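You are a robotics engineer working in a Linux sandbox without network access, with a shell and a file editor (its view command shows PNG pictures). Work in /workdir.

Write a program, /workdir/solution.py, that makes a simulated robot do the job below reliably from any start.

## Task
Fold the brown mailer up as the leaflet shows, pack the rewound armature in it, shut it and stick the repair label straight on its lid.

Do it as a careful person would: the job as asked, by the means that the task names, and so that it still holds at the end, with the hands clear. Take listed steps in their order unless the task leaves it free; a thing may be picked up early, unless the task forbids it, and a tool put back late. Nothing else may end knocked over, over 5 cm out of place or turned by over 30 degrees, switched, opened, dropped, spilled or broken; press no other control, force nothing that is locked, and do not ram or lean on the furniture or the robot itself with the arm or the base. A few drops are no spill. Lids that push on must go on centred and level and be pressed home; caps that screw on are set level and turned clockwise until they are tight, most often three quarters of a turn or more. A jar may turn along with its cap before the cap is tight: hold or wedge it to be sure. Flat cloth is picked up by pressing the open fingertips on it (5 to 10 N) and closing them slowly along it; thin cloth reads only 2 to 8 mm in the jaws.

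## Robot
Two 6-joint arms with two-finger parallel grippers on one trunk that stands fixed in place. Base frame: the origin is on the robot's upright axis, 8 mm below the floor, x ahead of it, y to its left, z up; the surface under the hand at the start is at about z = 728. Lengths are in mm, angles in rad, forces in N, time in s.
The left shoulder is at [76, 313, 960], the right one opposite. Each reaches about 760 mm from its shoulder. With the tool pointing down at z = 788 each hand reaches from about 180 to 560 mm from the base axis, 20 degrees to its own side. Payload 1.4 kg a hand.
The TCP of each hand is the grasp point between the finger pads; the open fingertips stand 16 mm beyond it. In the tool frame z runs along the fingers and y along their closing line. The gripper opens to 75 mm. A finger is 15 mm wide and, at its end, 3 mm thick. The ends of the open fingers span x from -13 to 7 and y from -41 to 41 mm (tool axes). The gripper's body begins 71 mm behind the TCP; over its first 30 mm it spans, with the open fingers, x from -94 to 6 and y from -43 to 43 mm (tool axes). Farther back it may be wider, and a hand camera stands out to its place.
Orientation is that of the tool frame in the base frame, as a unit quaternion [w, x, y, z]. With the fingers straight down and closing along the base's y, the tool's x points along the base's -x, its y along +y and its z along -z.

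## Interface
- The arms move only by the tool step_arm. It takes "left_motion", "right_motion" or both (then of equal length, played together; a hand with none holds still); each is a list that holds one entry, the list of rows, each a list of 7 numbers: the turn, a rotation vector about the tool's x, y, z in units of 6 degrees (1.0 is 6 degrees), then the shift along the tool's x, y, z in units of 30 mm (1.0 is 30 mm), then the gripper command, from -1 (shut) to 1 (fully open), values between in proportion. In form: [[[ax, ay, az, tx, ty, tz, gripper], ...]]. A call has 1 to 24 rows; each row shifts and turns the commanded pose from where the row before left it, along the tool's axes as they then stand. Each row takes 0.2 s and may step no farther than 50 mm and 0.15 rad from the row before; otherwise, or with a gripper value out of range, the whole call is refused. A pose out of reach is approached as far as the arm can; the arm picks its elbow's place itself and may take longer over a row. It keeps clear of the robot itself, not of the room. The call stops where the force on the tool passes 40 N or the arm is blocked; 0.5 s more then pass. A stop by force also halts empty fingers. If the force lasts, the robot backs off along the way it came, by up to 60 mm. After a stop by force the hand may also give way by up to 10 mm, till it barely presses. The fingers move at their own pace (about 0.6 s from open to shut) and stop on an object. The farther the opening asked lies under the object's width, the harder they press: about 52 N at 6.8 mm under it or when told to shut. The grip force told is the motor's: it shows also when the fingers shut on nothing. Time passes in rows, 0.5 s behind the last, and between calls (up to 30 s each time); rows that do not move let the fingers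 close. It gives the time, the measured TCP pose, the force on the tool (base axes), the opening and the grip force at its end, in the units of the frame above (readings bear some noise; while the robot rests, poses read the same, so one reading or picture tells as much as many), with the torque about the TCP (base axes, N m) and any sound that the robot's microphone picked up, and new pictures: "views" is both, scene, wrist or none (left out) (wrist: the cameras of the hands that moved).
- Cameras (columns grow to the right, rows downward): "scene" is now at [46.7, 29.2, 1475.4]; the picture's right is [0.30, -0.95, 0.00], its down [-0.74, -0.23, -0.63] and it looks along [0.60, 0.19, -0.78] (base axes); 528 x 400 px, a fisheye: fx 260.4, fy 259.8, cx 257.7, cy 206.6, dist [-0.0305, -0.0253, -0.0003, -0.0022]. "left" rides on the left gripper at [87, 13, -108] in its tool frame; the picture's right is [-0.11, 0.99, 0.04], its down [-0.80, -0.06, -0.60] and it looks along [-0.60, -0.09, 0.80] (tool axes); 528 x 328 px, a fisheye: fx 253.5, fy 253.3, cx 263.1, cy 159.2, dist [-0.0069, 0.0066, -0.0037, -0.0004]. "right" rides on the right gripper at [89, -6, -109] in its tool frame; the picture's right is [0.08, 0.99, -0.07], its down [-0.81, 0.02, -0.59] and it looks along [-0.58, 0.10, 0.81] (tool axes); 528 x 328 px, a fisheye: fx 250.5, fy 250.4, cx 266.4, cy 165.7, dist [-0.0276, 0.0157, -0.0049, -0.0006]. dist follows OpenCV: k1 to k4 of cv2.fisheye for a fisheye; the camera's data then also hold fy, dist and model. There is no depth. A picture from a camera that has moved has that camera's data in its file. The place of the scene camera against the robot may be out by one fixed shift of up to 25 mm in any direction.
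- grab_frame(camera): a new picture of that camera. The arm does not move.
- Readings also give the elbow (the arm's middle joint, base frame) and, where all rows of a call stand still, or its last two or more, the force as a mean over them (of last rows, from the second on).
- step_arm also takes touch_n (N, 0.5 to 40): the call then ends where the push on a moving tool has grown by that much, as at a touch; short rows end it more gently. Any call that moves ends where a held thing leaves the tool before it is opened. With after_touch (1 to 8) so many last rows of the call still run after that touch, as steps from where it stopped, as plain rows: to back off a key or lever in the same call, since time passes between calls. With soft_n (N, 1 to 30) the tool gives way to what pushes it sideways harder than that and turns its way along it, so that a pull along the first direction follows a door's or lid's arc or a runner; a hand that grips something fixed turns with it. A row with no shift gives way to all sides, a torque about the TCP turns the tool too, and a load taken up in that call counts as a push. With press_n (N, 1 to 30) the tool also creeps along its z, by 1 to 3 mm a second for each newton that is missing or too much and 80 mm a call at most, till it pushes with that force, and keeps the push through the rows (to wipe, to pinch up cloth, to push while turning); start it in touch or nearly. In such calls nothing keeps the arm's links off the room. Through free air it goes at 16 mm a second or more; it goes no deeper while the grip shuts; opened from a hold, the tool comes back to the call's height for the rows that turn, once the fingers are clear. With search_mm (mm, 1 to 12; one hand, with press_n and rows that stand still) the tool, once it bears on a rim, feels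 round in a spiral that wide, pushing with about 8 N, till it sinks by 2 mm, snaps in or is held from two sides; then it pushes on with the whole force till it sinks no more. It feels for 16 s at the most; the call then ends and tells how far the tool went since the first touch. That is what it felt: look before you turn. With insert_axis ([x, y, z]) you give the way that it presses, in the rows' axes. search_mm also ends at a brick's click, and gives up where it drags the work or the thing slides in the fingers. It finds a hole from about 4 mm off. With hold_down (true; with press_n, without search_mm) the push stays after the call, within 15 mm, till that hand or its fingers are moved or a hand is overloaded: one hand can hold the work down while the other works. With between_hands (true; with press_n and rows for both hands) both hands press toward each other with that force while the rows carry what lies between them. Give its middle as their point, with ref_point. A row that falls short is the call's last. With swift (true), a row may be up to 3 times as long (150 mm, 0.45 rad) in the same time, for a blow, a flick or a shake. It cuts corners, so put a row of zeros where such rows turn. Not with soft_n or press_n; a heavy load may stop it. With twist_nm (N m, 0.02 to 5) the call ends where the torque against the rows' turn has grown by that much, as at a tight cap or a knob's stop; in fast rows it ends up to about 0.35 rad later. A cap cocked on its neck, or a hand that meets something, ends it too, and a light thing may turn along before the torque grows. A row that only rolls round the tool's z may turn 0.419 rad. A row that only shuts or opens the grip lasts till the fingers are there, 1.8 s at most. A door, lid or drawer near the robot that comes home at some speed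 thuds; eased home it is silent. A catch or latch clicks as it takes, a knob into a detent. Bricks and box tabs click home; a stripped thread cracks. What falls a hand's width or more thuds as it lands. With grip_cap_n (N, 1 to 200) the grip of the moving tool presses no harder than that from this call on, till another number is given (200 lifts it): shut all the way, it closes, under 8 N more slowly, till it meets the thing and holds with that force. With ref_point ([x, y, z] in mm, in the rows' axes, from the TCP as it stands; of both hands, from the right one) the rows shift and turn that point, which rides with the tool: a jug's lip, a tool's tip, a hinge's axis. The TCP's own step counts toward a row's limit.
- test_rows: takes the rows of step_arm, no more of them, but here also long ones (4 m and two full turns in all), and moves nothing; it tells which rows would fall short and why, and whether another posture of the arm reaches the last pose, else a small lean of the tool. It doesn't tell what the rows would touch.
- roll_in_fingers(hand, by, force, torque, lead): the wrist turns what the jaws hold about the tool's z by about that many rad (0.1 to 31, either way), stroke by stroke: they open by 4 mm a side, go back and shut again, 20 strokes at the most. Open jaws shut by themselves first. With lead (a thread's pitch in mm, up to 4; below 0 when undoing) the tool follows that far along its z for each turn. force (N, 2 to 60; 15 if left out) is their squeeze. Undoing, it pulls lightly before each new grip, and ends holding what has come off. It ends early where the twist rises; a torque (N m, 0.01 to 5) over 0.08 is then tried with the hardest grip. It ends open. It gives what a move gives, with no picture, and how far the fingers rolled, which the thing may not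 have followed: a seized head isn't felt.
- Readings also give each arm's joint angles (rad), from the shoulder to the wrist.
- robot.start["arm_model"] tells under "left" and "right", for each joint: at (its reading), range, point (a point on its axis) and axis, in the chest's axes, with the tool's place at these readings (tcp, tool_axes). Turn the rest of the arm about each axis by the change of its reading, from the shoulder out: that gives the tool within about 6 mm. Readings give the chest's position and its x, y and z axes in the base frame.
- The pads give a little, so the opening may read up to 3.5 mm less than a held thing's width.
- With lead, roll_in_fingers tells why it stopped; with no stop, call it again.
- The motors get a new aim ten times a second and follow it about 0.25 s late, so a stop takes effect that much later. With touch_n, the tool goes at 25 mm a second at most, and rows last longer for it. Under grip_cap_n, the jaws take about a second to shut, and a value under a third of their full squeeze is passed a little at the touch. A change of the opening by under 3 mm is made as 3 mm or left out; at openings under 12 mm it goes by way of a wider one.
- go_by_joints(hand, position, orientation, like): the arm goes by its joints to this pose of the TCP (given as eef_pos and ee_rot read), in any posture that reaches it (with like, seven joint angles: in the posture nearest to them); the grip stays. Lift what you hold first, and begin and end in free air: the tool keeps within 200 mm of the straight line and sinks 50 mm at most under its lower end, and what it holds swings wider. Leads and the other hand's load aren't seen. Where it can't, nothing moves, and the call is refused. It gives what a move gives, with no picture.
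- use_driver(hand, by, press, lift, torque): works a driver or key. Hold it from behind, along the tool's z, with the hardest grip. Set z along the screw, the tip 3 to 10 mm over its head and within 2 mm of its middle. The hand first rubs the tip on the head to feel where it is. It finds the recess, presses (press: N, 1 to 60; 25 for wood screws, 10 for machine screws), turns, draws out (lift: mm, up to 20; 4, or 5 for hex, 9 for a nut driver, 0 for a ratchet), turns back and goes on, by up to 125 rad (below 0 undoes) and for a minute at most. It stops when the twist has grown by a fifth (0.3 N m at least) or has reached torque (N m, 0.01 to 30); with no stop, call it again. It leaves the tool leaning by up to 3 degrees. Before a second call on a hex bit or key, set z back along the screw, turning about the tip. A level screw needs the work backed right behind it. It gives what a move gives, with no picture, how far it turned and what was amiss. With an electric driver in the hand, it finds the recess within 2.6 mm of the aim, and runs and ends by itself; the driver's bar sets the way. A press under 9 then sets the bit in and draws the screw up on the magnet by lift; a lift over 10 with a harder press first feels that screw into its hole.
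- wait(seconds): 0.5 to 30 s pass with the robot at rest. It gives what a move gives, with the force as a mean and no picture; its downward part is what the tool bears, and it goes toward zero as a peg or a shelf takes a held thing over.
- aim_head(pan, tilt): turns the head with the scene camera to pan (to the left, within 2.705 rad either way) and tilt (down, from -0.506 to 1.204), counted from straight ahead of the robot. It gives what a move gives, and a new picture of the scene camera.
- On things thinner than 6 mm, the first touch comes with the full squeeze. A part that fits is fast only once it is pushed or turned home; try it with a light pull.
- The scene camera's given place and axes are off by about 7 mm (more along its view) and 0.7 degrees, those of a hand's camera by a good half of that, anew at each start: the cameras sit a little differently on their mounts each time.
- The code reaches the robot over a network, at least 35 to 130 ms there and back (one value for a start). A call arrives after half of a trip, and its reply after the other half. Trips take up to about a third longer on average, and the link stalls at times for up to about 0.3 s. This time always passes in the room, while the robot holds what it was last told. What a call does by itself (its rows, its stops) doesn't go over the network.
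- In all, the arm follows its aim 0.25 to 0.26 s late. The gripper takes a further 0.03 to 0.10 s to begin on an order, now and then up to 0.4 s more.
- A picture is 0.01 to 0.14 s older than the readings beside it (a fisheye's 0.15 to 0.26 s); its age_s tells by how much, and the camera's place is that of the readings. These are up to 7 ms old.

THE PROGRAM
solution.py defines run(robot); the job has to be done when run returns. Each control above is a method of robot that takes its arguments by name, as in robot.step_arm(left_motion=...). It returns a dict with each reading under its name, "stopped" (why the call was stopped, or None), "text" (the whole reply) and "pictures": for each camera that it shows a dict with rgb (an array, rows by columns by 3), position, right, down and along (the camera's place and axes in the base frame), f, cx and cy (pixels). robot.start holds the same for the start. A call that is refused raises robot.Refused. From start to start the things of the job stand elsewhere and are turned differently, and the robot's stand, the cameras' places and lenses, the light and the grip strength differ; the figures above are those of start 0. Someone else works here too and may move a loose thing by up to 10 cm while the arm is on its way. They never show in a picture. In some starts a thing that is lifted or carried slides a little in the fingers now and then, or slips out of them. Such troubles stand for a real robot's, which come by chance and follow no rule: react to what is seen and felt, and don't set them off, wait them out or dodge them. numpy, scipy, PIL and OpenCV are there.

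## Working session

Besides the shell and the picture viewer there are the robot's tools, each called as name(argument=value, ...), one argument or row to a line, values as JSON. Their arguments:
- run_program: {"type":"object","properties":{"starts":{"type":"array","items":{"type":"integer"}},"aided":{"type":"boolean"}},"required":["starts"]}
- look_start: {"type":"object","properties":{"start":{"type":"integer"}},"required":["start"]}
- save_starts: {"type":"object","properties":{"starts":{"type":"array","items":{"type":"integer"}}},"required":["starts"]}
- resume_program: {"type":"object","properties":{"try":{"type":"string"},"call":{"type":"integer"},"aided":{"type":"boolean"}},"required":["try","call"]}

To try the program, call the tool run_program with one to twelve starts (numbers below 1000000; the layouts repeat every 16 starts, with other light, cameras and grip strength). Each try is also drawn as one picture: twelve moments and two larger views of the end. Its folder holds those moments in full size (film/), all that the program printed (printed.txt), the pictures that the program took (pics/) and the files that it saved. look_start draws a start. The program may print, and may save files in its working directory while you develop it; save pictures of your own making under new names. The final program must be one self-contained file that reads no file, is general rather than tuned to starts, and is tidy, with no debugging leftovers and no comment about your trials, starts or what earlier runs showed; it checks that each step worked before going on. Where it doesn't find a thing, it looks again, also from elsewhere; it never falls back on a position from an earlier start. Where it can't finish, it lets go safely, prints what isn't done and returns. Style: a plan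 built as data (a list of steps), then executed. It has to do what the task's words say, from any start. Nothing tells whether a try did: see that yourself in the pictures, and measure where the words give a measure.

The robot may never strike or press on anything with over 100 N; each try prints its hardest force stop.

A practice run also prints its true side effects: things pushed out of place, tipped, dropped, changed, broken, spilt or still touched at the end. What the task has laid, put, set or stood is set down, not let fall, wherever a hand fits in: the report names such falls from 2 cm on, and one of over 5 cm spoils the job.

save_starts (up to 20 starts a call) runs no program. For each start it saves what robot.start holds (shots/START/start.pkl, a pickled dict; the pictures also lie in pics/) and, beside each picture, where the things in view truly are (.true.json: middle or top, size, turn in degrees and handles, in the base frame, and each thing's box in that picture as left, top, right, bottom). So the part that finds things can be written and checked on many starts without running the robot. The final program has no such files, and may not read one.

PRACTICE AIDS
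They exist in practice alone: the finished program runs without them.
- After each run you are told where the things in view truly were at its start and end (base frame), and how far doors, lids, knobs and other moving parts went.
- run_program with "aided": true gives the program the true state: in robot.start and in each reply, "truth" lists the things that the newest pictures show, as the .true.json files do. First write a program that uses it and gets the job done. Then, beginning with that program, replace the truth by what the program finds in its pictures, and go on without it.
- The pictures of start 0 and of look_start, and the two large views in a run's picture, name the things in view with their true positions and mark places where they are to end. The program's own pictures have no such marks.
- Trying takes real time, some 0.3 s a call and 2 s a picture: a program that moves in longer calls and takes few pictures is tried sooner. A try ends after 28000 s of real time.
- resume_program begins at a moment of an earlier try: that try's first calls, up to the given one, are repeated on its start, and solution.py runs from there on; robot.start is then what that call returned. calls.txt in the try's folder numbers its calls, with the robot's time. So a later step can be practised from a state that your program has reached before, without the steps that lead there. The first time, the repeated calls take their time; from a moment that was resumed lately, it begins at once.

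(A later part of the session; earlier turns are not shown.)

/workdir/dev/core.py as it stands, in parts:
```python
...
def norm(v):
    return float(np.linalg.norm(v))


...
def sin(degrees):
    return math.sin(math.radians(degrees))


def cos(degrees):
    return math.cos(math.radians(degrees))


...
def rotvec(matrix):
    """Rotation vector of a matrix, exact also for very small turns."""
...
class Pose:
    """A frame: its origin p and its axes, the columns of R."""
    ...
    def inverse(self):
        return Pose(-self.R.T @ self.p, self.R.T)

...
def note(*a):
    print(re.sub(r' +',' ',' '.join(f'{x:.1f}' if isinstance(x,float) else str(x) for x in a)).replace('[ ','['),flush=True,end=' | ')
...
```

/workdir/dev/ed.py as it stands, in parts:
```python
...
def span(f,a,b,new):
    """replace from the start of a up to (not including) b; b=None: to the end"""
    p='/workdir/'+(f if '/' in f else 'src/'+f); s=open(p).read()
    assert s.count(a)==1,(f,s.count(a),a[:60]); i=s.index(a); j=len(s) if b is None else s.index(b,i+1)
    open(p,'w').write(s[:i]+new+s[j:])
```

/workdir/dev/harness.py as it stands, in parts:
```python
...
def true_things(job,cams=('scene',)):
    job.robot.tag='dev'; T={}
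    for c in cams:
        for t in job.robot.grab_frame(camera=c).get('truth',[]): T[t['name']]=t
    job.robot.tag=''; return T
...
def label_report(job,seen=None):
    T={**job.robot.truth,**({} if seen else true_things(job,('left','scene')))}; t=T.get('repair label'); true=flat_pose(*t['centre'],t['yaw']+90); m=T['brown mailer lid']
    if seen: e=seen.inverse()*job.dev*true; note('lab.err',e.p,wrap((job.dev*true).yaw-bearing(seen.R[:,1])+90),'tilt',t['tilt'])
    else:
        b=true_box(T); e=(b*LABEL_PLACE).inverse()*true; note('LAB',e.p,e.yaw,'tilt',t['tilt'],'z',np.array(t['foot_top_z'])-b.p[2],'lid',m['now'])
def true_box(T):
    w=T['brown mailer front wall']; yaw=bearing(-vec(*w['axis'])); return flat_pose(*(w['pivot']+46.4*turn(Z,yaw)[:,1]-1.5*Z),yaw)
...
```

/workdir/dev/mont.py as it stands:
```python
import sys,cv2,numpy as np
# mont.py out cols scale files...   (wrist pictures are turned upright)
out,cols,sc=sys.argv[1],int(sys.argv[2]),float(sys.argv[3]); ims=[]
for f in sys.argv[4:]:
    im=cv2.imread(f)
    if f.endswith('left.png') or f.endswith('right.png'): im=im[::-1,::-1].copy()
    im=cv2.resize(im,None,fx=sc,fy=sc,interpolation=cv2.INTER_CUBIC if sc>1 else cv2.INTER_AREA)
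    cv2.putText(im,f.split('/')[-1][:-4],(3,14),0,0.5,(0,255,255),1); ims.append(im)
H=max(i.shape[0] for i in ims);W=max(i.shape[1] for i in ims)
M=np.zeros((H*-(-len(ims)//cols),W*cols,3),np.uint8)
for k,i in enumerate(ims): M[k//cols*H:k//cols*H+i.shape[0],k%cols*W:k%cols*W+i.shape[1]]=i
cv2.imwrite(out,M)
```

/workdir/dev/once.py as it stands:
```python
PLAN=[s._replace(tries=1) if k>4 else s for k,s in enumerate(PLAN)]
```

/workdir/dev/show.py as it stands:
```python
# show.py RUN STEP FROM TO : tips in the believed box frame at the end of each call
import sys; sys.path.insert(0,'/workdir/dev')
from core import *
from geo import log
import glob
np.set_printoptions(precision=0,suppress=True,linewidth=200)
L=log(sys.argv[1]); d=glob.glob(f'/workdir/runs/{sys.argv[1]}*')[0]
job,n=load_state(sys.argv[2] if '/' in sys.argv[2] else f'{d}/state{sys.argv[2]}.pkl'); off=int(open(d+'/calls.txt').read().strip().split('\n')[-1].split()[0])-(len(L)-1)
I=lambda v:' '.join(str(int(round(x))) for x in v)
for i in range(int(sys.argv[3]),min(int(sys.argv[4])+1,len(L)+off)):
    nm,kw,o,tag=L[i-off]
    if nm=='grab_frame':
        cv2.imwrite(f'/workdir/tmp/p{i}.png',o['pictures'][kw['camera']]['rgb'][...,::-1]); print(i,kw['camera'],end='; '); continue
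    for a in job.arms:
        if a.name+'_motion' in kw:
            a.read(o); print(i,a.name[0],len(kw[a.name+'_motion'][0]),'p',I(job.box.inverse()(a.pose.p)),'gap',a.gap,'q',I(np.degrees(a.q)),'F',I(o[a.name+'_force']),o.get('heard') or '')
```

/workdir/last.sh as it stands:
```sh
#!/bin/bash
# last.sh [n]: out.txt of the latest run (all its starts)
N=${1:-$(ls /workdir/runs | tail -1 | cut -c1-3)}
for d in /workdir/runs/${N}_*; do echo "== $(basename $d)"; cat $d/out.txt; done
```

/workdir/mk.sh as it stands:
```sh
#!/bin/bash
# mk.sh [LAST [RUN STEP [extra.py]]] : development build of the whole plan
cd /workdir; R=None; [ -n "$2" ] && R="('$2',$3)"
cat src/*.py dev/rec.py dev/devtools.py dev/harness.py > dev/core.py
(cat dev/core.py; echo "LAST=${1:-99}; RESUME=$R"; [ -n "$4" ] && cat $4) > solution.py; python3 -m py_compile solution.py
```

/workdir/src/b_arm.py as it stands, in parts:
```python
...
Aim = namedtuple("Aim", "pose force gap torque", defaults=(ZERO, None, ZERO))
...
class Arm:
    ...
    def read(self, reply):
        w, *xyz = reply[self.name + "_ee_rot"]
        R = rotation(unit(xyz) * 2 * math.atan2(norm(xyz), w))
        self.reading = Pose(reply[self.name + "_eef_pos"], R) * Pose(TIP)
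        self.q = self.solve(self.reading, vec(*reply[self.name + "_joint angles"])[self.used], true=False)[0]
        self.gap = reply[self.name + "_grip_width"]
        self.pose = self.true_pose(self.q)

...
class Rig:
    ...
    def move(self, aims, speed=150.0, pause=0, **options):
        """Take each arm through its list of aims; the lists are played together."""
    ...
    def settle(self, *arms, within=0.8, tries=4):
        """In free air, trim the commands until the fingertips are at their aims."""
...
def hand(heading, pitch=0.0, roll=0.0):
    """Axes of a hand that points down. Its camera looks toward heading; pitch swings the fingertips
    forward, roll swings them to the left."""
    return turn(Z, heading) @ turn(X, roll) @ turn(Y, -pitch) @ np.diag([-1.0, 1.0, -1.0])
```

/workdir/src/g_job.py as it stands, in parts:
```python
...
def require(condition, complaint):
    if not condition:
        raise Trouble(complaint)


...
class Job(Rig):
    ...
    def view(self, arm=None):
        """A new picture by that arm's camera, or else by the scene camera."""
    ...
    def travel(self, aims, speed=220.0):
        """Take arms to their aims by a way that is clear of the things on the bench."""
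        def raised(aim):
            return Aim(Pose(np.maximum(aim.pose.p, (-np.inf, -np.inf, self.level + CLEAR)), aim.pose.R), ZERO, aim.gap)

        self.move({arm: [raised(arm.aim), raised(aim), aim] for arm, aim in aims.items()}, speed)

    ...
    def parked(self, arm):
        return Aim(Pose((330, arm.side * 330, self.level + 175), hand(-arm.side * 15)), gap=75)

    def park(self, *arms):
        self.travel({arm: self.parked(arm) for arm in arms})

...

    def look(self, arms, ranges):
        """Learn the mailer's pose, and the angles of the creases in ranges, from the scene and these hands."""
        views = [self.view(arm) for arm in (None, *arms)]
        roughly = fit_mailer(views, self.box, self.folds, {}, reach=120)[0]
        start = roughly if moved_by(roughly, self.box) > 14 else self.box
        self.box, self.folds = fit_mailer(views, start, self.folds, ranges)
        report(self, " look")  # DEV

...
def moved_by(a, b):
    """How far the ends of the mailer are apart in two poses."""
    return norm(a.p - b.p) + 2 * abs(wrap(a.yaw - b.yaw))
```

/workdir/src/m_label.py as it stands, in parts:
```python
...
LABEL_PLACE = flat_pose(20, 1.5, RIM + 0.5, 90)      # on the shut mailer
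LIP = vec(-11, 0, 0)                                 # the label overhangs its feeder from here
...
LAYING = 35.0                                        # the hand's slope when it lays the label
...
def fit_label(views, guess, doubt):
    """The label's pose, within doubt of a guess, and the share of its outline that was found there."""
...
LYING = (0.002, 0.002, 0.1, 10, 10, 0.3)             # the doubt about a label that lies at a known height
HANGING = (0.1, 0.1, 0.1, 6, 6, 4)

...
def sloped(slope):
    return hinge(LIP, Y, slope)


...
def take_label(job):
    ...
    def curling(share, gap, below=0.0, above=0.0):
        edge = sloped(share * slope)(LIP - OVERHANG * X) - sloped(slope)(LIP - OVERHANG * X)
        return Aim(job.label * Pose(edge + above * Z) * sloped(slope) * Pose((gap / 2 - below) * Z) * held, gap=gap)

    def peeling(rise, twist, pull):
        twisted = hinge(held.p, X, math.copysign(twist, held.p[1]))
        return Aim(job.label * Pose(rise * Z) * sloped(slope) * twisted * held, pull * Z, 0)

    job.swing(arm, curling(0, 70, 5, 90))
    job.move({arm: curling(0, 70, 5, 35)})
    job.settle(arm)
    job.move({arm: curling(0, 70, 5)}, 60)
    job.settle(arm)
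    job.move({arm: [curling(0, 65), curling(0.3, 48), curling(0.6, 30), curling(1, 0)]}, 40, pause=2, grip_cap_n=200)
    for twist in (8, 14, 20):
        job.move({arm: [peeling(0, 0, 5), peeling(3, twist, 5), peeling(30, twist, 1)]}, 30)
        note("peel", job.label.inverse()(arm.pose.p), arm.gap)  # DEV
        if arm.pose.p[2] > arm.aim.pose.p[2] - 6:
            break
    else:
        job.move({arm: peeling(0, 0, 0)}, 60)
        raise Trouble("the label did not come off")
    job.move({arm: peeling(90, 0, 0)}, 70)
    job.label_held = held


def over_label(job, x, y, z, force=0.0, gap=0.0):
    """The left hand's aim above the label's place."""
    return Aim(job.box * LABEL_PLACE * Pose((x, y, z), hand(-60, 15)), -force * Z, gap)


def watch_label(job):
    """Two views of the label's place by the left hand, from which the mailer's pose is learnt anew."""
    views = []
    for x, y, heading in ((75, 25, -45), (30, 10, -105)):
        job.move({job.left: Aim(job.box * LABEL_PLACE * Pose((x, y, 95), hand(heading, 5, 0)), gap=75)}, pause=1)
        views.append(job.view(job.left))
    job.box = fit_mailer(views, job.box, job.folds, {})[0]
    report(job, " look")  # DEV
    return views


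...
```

resume_program(
  try="098_start16",
  call=471,
  aided=true,
)

```text
start 16: the program ran to its end; ended at 798 s after 79 calls; force stops 0; side effects: none; picture: runs/099_start16/film.png
truly, at the start (base frame, mm): brown mailer middle [391.0, 82.0, 729.0], turned 83.0 degrees; rewound armature middle [510.0, 301.0, 746.0], turned -170.0 degrees; brown mailer inside top [387.0, 83.0, 731.0], turned 83.0 degrees; repair label middle [393.0, -305.0, 803.0], turned -73.0 degrees; brown mailer left back ear middle [302.0, -22.0, 729.0], turned to 0.0 degrees (shut 90.0, open 0.0); brown mailer left lid wing middle [228.0, -6.0, 729.0], turned to 0.0 degrees (shut 90.0, open 0.0); brown mailer left wall top middle [370.0, -77.0, 729.0], turned to -0.0 degrees (shut 90.0, open 0.0); brown mailer left inner wall middle [366.0, -109.0, 729.0], turned to -0.0 degrees (shut 90.0, open 0.0); brown mailer left outer wall middle [374.0, -44.0, 729.0], turned to -0.0 degrees (shut 90.0, open 0.0); brown mailer back wall middle [315.0, 92.0, 729.0], turned to -0.0 degrees (shut 90.0, open 0.0); brown mailer lid middle [241.0, 102.0, 729.0], turned to -0.0 degrees (shut 90.0, open 0.0); brown mailer left front ear middle [450.0, -41.0, 729.0], turned to -0.0 degrees (shut 90.0, open 0.0); brown mailer tuck flap middle [171.0, 111.0, 729.0], turned to -0.0 degrees (shut 90.0, open 0.0); label feeder middle [441.0, -290.0, 765.0], turned -73.0 degrees; brown mailer front wall middle [466.0, 73.0, 729.0], turned to -0.0 degrees (shut 90.0, open 0.0); brown mailer right lid wing middle [256.0, 209.0, 729.0], turned to 0.0 degrees (shut 90.0, open 0.0)
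truly, at the end (base frame, mm): repair label middle [412.0, 134.0, 789.0], turned -90.0 degrees; brown mailer left wall top middle [399.0, 219.0, 788.0], turned to 94.3 degrees (shut 90.0, open 0.0); label feeder middle [420.0, -293.0, 765.0], turned -75.0 degrees; brown mailer left outer wall middle [398.0, 222.0, 759.0], turned to 89.6 degrees (shut 90.0, open 0.0); brown mailer left lid wing middle [401.0, 211.0, 765.0], turned to 89.0 degrees (shut 90.0, open 0.0); brown mailer left inner wall middle [399.0, 215.0, 759.0], turned to 85.0 degrees (shut 90.0, open 0.0); brown mailer lid middle [407.0, 124.0, 786.0], turned to 91.5 degrees (shut 90.0, open 0.0); brown mailer front wall middle [360.0, 120.0, 759.0], turned to 89.1 degrees (shut 90.0, open 0.0); brown mailer back wall middle [452.0, 128.0, 759.0], turned to 91.3 degrees (shut 90.0, open 0.0); brown mailer right wall top middle [414.0, 29.0, 788.0], turned to 94.6 degrees (shut 90.0, open 0.0); brown mailer right inner wall middle [414.0, 33.0, 759.0], turned to 84.7 degrees (shut 90.0, open 0.0); brown mailer right outer wall middle [415.0, 26.0, 759.0], turned to 89.6 degrees (shut 90.0, open 0.0); winding wire reel middle [641.0, -589.0, 765.0], turned -173.0 degrees
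truly, parts that move: brown mailer left back ear turns from 90 (shut) to 0 (open) degrees: 0 at the start, 0 to 0 on the way, 0 at the end; brown mailer left lid wing turns from 90 (shut) to 0 (open) degrees: 0 at the start, 0 to 89 on the way, 89 at the end; brown mailer left wall top turns from 90 (shut) to 0 (open) degrees: -0 at the start, -0 to 94.3 on the way, 94.3 at the end; brown mailer left inner wall turns from 90 (shut) to 0 (open) degrees: -0 at the start, -0 to 85 on the way, 85 at the end; brown mailer left outer wall turns from 90 (shut) to 0 (open) degrees: -0 at the start, -0 to 89.6 on the way, 89.6 at the end; brown mailer back wall turns from 90 (shut) to 0 (open) degrees: -0 at the start, -0 to 91.3 on the way, 91.3 at the end; brown mailer lid turns from 90 (shut) to 0 (open) degrees: -0 at the start, -0 to 91.5 on the way, 91.5 at the end; brown mailer left front ear turns from 90 (shut) to 0 (open) degrees: -0 at the start, -0 to 89.4 on the way, 89.4 at the end
```

```bash
cd /workdir && ./last.sh
```

```text
== 099_start16
label [388.5 -301.7 802.2] 17.3 0.9 1.0 | lab.err [6. -1.7 -0.8] 0.4 tilt 0 | pinch [21, 23, 26, 23, 18, -90, 11, 34, 29, 21] | 50 [403.3 127.7 722.9] -85.3 | peel [-27.4 -24.6 23.7] 0.4 | peel [-10.6 -31.2 42.4] 0.4 | #490 17:take_label (406, 123, -85) B=91 F=89 Li=85 Lw=89 Lo=90 Lt=94 lid=92 Rw=92 Ro=90 Rt=95 tuck=88 | 
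 look err 45,-0,-1 tuck=88(115) | in hand [1. -4.9 11.3] [1.8 -45.7 -6.8] 0.8 | lab.err [-0. 0.4 -0. ] 0.9 tilt 11 |  look err -2,-1,-4 Ri=85(90) tuck=88(115) | in hand [-5.9 -0.1 16.6] [4.9 -47.2 0.2] 0.8 | lab.err [-0.5 -0.9 0.4] 0.3 tilt 13 |  look err 33,3,3 tuck=88(115) | in hand [-5.8 -0.8 20.6] [4.6 -47.3 0.4] 0.7 | lab.err [0.3 -0.7 -0.3] 0.4 tilt 12 | LAB [8. 29.6 11.5] -3.6 tilt 12 z [63.5 80.5] lid 91.5 | LAB [5.1 29.8 5.5] -4.6 tilt 3 z [58.5 74.5] lid 91.5 | #533 18:lay_label (406, 123, -85) err 33,3,3 Lfe=89 | 
 look err -2,-0,0 tuck=88(115) | stuck [0.6 -33.9 0. ] -2.4 0.0 | LAB [5.1 29.8 0.5] -4.6 tilt 3 z [58.5 63.5] lid 91.5 | press the label on: the label is not straight in its place
#550 19:press_label (406, 123, -85) err -2,-0,0 | 
cpu 8.5 | 
```

```bash
cd /workdir && python3 dev/show.py 099 18 472 550 | cut -c1-150 | head -22
```

```text
472 l 11 p -208 -56 175 gap 72.6 q -3 11 106 62 90 -16 F 0 0 0 
472 r 11 p 446 -108 175 gap 74.9 q -2 11 107 61 92 -17 F -2 1 -3 
473 scene; 474 r 4 p 428 -35 162 gap 74.9 q 0 27 89 63 92 2 F -3 -1 0 
475 right; 476 r 16 p 455 -44 177 gap 69.9 q -5 -18 147 12 78 -106 F 0 1 2 
477 r 2 p 455 -45 121 gap 69.9 q -5 -8 155 -6 77 -106 F 0 0 3 
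478 r 1 p 454 -45 121 gap 69.9 q -5 -8 156 -6 77 -106 F 2 0 0 
479 r 1 p 455 -45 121 gap 69.9 q -5 -8 156 -6 77 -106 F 0 0 0 
480 r 1 p 454 -45 121 gap 69.9 q -5 -8 156 -6 78 -106 F -2 -2 -3 
481 r 1 p 455 -45 122 gap 69.9 q -5 -8 156 -6 78 -106 F 0 0 -1 
482 r 3 p 454 -44 87 gap 69.9 q -5 2 159 -20 77 -106 F 2 1 4 
483 r 1 p 453 -44 87 gap 69.9 q -5 2 159 -20 78 -106 F 1 -1 1 
484 r 1 p 454 -45 86 gap 69.9 q -5 2 159 -20 78 -106 F 1 0 -1 
485 r 1 p 454 -46 86 gap 69.9 q -5 2 159 -19 78 -106 F 1 -1 -1 
486 r 1 p 454 -45 88 gap 69.9 q -5 2 159 -19 78 -106 F 1 0 -2 
487 r 13 p 458 -59 86 gap 0.4 q -7 -1 162 -20 77 -107 F 4 2 0 
488 r 12 p 457 -71 103 gap 0.4 q -8 -9 161 -7 77 -114 F 0 2 -2 
489 r 20 p 460 -53 122 gap 0.4 q -5 -10 161 -12 81 -116 F 0 -1 -3 
490 r 5 p 459 -58 175 gap 0.4 q -7 -21 150 13 76 -107 F 3 -1 -3 
491 r 17 p 49 -4 109 gap 0.4 q 66 44 94 6 138 -41 F 1 2 1 
492 l 7 p -99 62 170 gap 0.0 q 10 27 86 56 79 -43 F -6 1 -2 
493 r 1 p 49 -5 109 gap 0.4 q 66 44 94 5 138 -41 F 0 0 2 
494 r 1 p 50 -6 106 gap 0.4 q 66 44 95 5 138 -41 F 1 -1 1 
```

```bash
cd /workdir && python3 dev/show.py 099 18 494 550 | grep -o "[0-9]* left;" | tr '\n' ' '; P=($(python3 dev/show.py 099 18 494 550 | grep -o "[0-9]* left;" | cut -d' ' -f1)); for k in 0 1 6 8 9; do cp tmp/p${P[$k]}.png tmp/q${k}left.png; done; cp tmp/p475.png tmp/qright.png; python3 dev/mont.py tmp/a.png 2 1 tmp/qright.png tmp/q{0,1,6,8,9}left.png
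```

```text
498 left; 500 left; 507 left; 509 left; 516 left; 518 left; 525 left; 529 left; 545 left; 547 left; 548 left; 
```

View /workdir/tmp/a.png

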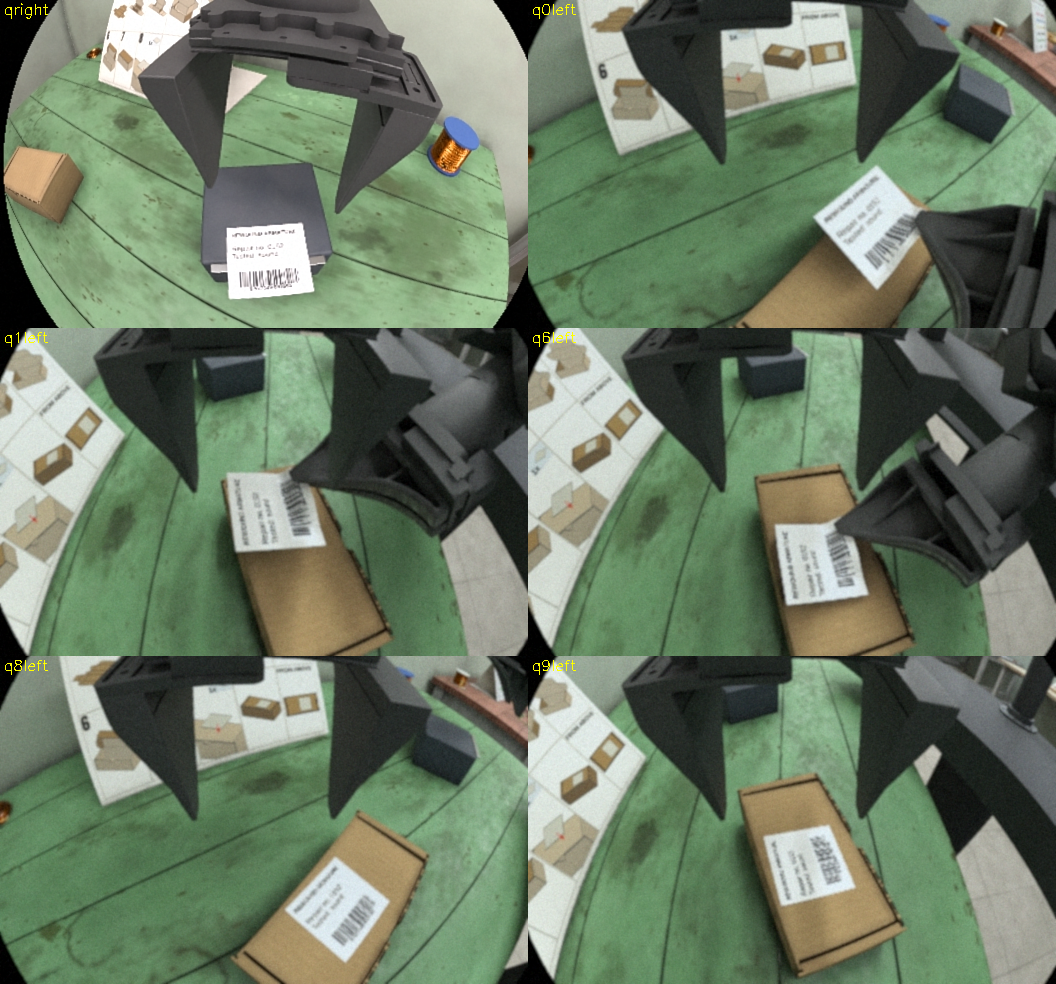

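```bash
cd /workdir && cat > tmp/t.py <<'EOF'
import cv2,numpy as np
def c(n,x,y,flip=True):
    im=cv2.imread(f'tmp/p{n}.png'); im=im[::-1,::-1] if flip else im
    return cv2.resize(im[y-70:y+70,x-85:x+85],None,fx=3,fy=3,interpolation=cv2.INTER_CUBIC)
cv2.imwrite('tmp/a.png',np.vstack([np.hstack([c(498,360,225),c(500,290,175)]),np.hstack([c(507,320,255),c(525,310,220)])]))
EOF
python3 tmp/t.py
```

```text
(no output)
```

View /workdir/tmp/a.png

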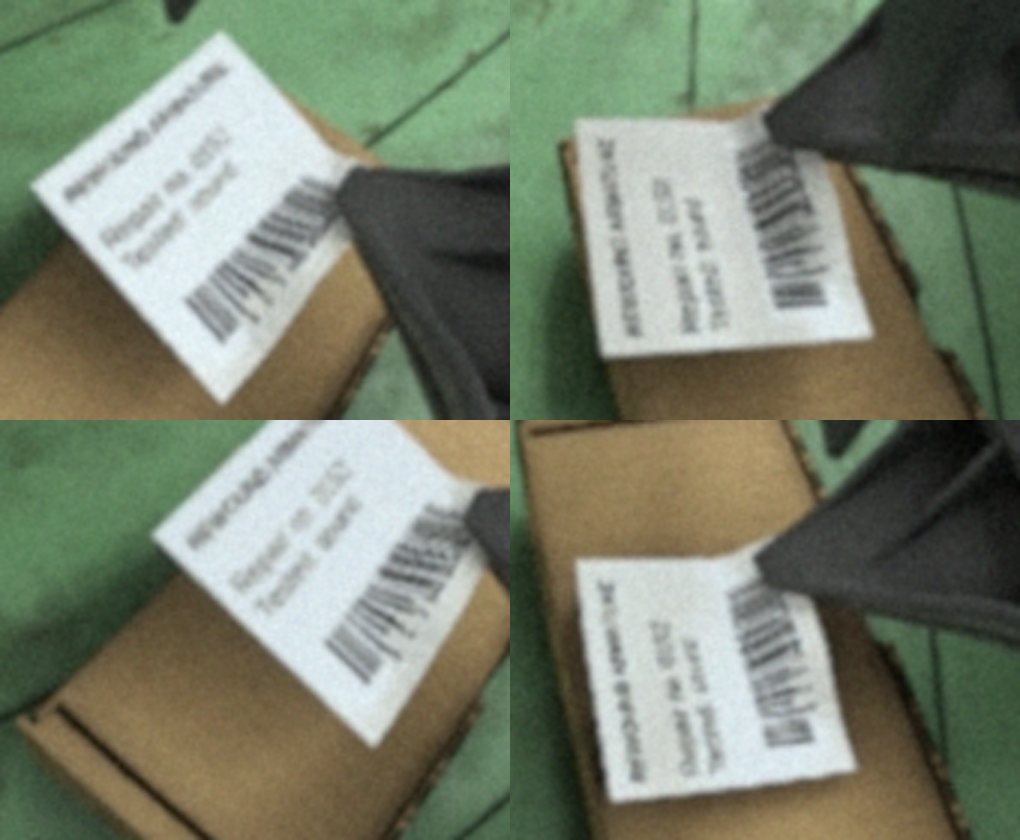

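```bash
cd /workdir && cat > tmp/e.py <<'EOF'
import sys; sys.path.insert(0,'dev'); from ed import *
f='m_label.py'
sub(f,"HANGING = (0.1, 0.1, 0.1, 6, 6, 4)","HANGING = (0.3, 0.3, 0.2, 10, 10, 10)")
span(f,'def watch_label(',None,'''def watch_lid(job):
    """Two views of the label's place by the left hand."""
    views = []
    for x, y, heading in ((50, 55, -50), (30, 25, -105)):
        job.move({job.left: Aim(job.box * LABEL_PLACE * Pose((x, y, 100), hand(heading, 5)), gap=75)}, pause=1)
        views.append(job.view(job.left))
    return views


def laying(job, above=0.0, share=0.0, back=0.0, gap=0.0):
    """The right hand's aim with the label's head at a height above its place, and a share of the way down behind it."""
    slope = max(3.0, LAYING + math.degrees(math.asin(job.label_held.R[2, 2])))
    angle, reach = (1 - share) * slope, 33 - LIP[0]
    swing = Pose((reach * (1 - cos(angle)), 0, reach * sin(angle) + above))
    return Aim(job.box * LABEL_PLACE * swing * sloped(slope) * job.label_held * Pose(-back * Z), gap=gap)


def align_label(job):
    """See how the label sits in the jaws, where its corner is bent, and hold it just over its place."""
    right = job.right
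    job.move({right: [laying(job, 85), laying(job, 55)]})
    for kinks in ((-45, -20, 0), (0,), (0,), (0,)):
        job.settle(right)
        views, expected = watch_lid(job), right.pose * job.label_held.inverse()
        seen, found = max((fit_label(views, expected * sloped(-kink), HANGING) for kink in kinks), key=lambda fit: fit[1])
        off = expected.inverse() * seen; note("in hand", off.p, np.degrees(rotvec(off.R)), float(found)); label_report(job, seen)  # DEV
        require(found > 0.4, "the label is not in the hand")
        job.label_held = seen.inverse() * right.pose
        job.move({right: laying(job, 14)}, 60)
        if moved_by(seen, expected) < 3:
            break
    job.settle(right)


def lay_label(job):
    """Lay the label on the lid, and tack it down before letting go."""
    left, right = job.arms
    job.travel({left: over_label(job, 50, 120, 110)})
    job.fit([job.view(), *watch_lid(job)], {})
    align_label(job)
    job.move({right: [laying(job, 1, share) for share in np.linspace(0, 1, 5)]}, 40)
    label_report(job)  # DEV
    job.move({left: [over_label(job, 20, 20, 70), over_label(job, 8, 0, 20)]})
    job.move({left: [over_label(job, 8, 0, 0), over_label(job, 8, 0, 0, 6)]}, 40, pause=2)
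    label_report(job)  # DEV
    job.move({right: [laying(job, 1, 1, back, 12) for back in (0, 32)]}, 40)
    job.move({right: laying(job, 60, 1, 50, 12), left: over_label(job, 8, 0, 12)})
    job.swing(right, job.parked(right))


def press_label(job):
    """Press the label on all over, and see that it sits straight."""
    job.travel({job.left: over_label(job, 0, 0, 12)})
    for x, y in ((0, 0), (0, -23), (-22, -23), (-22, 0), (-22, 23), (0, 23), (22, 23), (22, 0), (22, -23)):
        job.move({job.left: [over_label(job, x, y, z, force) for z, force in ((12, 0), (0, 0), *3 * [(0, 6)], (12, 0))]}, 70)
    seen, found = fit_label(watch_lid(job), job.box * LABEL_PLACE, HANGING)
    off = (job.box * LABEL_PLACE).inverse() * seen
    note("stuck", off.p, off.yaw, float(found)); label_report(job)  # DEV
    job.park(job.left)
    require(found > 0.6 and abs(off.yaw) < 5 and norm(off.p) < 10, "the label is not straight in its place")


''')
sub(f,"    job.label_held = held\n","    job.label_held = sloped(slope) * held\n")
sub(f,"    job.move({arm: curling(0, 70, 5, 35)})\n","    feeder(job)  # DEV\n    job.move({arm: curling(0, 70, 5, 35)})\n    feeder(job)  # DEV\n")
sub(f,"    job.move({arm: [curling(0, 65)","    feeder(job)  # DEV\n    job.move({arm: [curling(0, 65)")
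sub(f,"    for twist in (8, 14, 20):\n","    for twist in (8, 14, 20):\n        feeder(job)  # DEV\n")
sub(f,"    job.move({arm: peeling(90, 0, 0)}, 70)\n","    feeder(job)  # DEV\n    job.move({arm: peeling(90, 0, 0)}, 70)\n")
span('g_job.py','    def look(self','        roughly =','''    def look(self, arms, ranges):
        self.fit([self.view(arm) for arm in (None, *arms)], ranges)

    def fit(self, views, ranges):
        """Learn the mailer's pose, and the angles of the creases in ranges."""
''')
sub('dev/harness.py','def true_box(','''def feeder(job):
    T=true_things(job,('scene','right')); l=T.get('repair label',{}); note('feeder',T.get('label feeder',{}).get('centre'),l.get('centre'),l.get('tilt'))
def true_box(''')
EOF
python3 tmp/e.py; ./mk.sh 99 098_start16 17 dev/once.py
```

```text
(no output)
```

resume_program(
  try="098_start16",
  call=471,
  aided=true,
)

```text
start 16: the program ran to its end; ended at 786 s after 81 calls; force stops 0; side effects: none; picture: runs/100_start16/film.png
truly, at the start (base frame, mm): brown mailer middle [391.0, 82.0, 729.0], turned 83.0 degrees; rewound armature middle [510.0, 301.0, 746.0], turned -170.0 degrees; brown mailer inside top [387.0, 83.0, 731.0], turned 83.0 degrees; repair label middle [393.0, -305.0, 803.0], turned -73.0 degrees; brown mailer left back ear middle [302.0, -22.0, 729.0], turned to 0.0 degrees (shut 90.0, open 0.0); brown mailer left lid wing middle [228.0, -6.0, 729.0], turned to 0.0 degrees (shut 90.0, open 0.0); brown mailer left wall top middle [370.0, -77.0, 729.0], turned to -0.0 degrees (shut 90.0, open 0.0); brown mailer left inner wall middle [366.0, -109.0, 729.0], turned to -0.0 degrees (shut 90.0, open 0.0); brown mailer left outer wall middle [374.0,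 -44.0, 729.0], turned to -0.0 degrees (shut 90.0, open 0.0); brown mailer back wall middle [315.0, 92.0, 729.0], turned to -0.0 degrees (shut 90.0, open 0.0); brown mailer lid middle [241.0, 102.0, 729.0], turned to -0.0 degrees (shut 90.0, open 0.0); brown mailer left front ear middle [450.0, -41.0, 729.0], turned to -0.0 degrees (shut 90.0, open 0.0); brown mailer tuck flap middle [171.0, 111.0, 729.0], turned to -0.0 degrees (shut 90.0, open 0.0); label feeder middle [441.0, -290.0, 765.0], turned -73.0 degrees; brown mailer front wall middle [466.0, 73.0, 729.0], turned to -0.0 degrees (shut 90.0, open 0.0); brown mailer right lid wing middle [256.0, 209.0, 729.0], turned to 0.0 degrees (shut 90.0, open 0.0)
truly, at the end (base frame, mm): brown mailer middle [406.0, 123.0, 729.0], turned -85.0 degrees; repair label middle [412.0, 98.0, 788.0], turned -86.0 degrees; brown mailer left wall top middle [397.0, 218.0, 788.0], turned to 94.3 degrees (shut 90.0, open 0.0); label feeder middle [440.0, -290.0, 765.0], turned -73.0 degrees; brown mailer left outer wall middle [397.0, 222.0, 759.0], turned to 89.6 degrees (shut 90.0, open 0.0); brown mailer left lid wing middle [399.0, 211.0, 765.0], turned to 89.0 degrees (shut 90.0, open 0.0); brown mailer left inner wall middle [397.0, 214.0, 759.0], turned to 85.0 degrees (shut 90.0, open 0.0); brown mailer lid middle [406.0, 124.0, 786.0], turned to 91.5 degrees (shut 90.0, open 0.0); brown mailer front wall middle [359.0, 119.0, 759.0], turned to 89.1 degrees (shut 90.0, open 0.0); brown mailer back wall middle [451.0, 128.0, 759.0], turned to 91.3 degrees (shut 90.0, open 0.0); brown mailer right wall top middle [414.0, 29.0, 788.0], turned to 94.6 degrees (shut 90.0, open 0.0); brown mailer right inner wall middle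 [414.0, 32.0, 759.0], turned to 84.7 degrees (shut 90.0, open 0.0); brown mailer right outer wall middle [415.0, 25.0, 759.0], turned to 89.6 degrees (shut 90.0, open 0.0); winding wire reel middle [641.0, -589.0, 765.0], turned -173.0 degrees
truly, parts that move: brown mailer left back ear turns from 90 (shut) to 0 (open) degrees: 0 at the start, 0 to 0 on the way, 0 at the end; brown mailer left lid wing turns from 90 (shut) to 0 (open) degrees: 0 at the start, 0 to 89 on the way, 89 at the end; brown mailer left wall top turns from 90 (shut) to 0 (open) degrees: -0 at the start, -0 to 94.3 on the way, 94.3 at the end; brown mailer left inner wall turns from 90 (shut) to 0 (open) degrees: -0 at the start, -0 to 85 on the way, 85 at the end; brown mailer left outer wall turns from 90 (shut) to 0 (open) degrees: -0 at the start, -0 to 89.6 on the way, 89.6 at the end; brown mailer back wall turns from 90 (shut) to 0 (open) degrees: -0 at the start, -0 to 91.3 on the way, 91.3 at the end; brown mailer lid turns from 90 (shut) to 0 (open) degrees: -0 at the start, -0 to 91.5 on the way, 91.5 at the end; brown mailer left front ear turns from 90 (shut) to 0 (open) degrees: -0 at the start, -0 to 89.4 on the way, 89.4 at the end
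```

```bash
cd /workdir && ./last.sh
```

```text
== 100_start16
label [389.2 -301.7 801.7] 17.3 0.9 1.0 | lab.err [5.4 -1.5 -0.4] 0.4 tilt 0 | pinch [21, 23, 26, 23, 18, -90, 12, 34, 30, 21] | 50 [403.3 127.7 722.9] -85.3 | feeder [441.0, -290.0, 765.0] [393.0, -305.0, 803.0] 0 | feeder [441.0, -290.0, 765.0] [393.0, -305.0, 803.0] 0 | feeder [441.0, -290.0, 765.0] [393.0, -305.0, 803.0] 0 | feeder [441.0, -290.0, 765.0] [393.0, -304.0, 812.0] 1 | peel [-10.8 -31.7 41.3] 0.4 | feeder [440.0, -290.0, 765.0] [394.0, -308.0, 831.0] 37 | #498 17:take_label B=91 F=89 Li=85 Lw=89 Lo=90 Lt=94 lid=92 Ri=85 Rw=92 Ro=90 Rt=95 tuck=88 | 
 look tuck=88(115) | in hand [-5.1 1. -8.3] [-0.9 56.5 -1.2] 0.6 | lab.err [2.4 -1.8 -2.3] 0.8 tilt 60 | in hand [1.6 -0.3 1.6] [0.1 -0.7 0.1] 0.8 | lab.err [1.6 -1.8 -1.9] 0.3 tilt 41 | LAB [2.1 -4.6 5.5] -1.1 tilt 2 z [59.5 73.5] lid 91.3 | LAB [2.1 -4.6 5.5] -1.1 tilt 2 z [59.5 73.5] lid 91.0 | #535 18:lay_label (405, 123, -84) err -1,-2,1 Lfe=89 | 
stuck [1.8 -2.6 5.1] -0.6 1.0 | LAB [3. -5.7 -0.5] -1.1 tilt 3 z [58.5 62.5] lid 91.5 | #552 19:press_label (405, 123, -84) err -1,-2,1 | 
cpu 7.5 | 
```

```bash
cd /workdir && sed -i '/feeder(job)  # DEV/d' src/m_label.py && cat > sum.sh <<'EOF'
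#!/bin/bash
# sum.sh [FROM [TO]]: brief account of runs; steps with trouble in full
cd /workdir; python3 - "$@" <<'PY'
import sys,glob,re
runs=sorted(glob.glob('runs/[0-9]*')); a=sys.argv[1:]
runs=[r for r in runs if int(a[0])<=int(r[5:8])<=int(a[-1] if len(a)>1 else 999)] if a else runs[-1:]
for r in runs:
    try: t=open(r+'/out.txt').read()
    except OSError: t=open(r+'/printed.txt').read()
    L=t.strip().split('\n'); steps=re.findall(r'#(\d+) (\d+):',t)
    print('==',r[5:],'last',steps[-1] if steps else None,'stops',t.count('STOPPED'),*re.findall(r'LAB [^|]*',t)[-1:])
    for l in L:
        if not re.search(r'#\d+ \d+:',l) and not l.startswith('cpu') or 'CRASH' in l: print('   ',l[-900:])
PY
EOF
chmod +x sum.sh; ./mk.sh 99 "" "" dev/once.py
```

```text
(no output)
```

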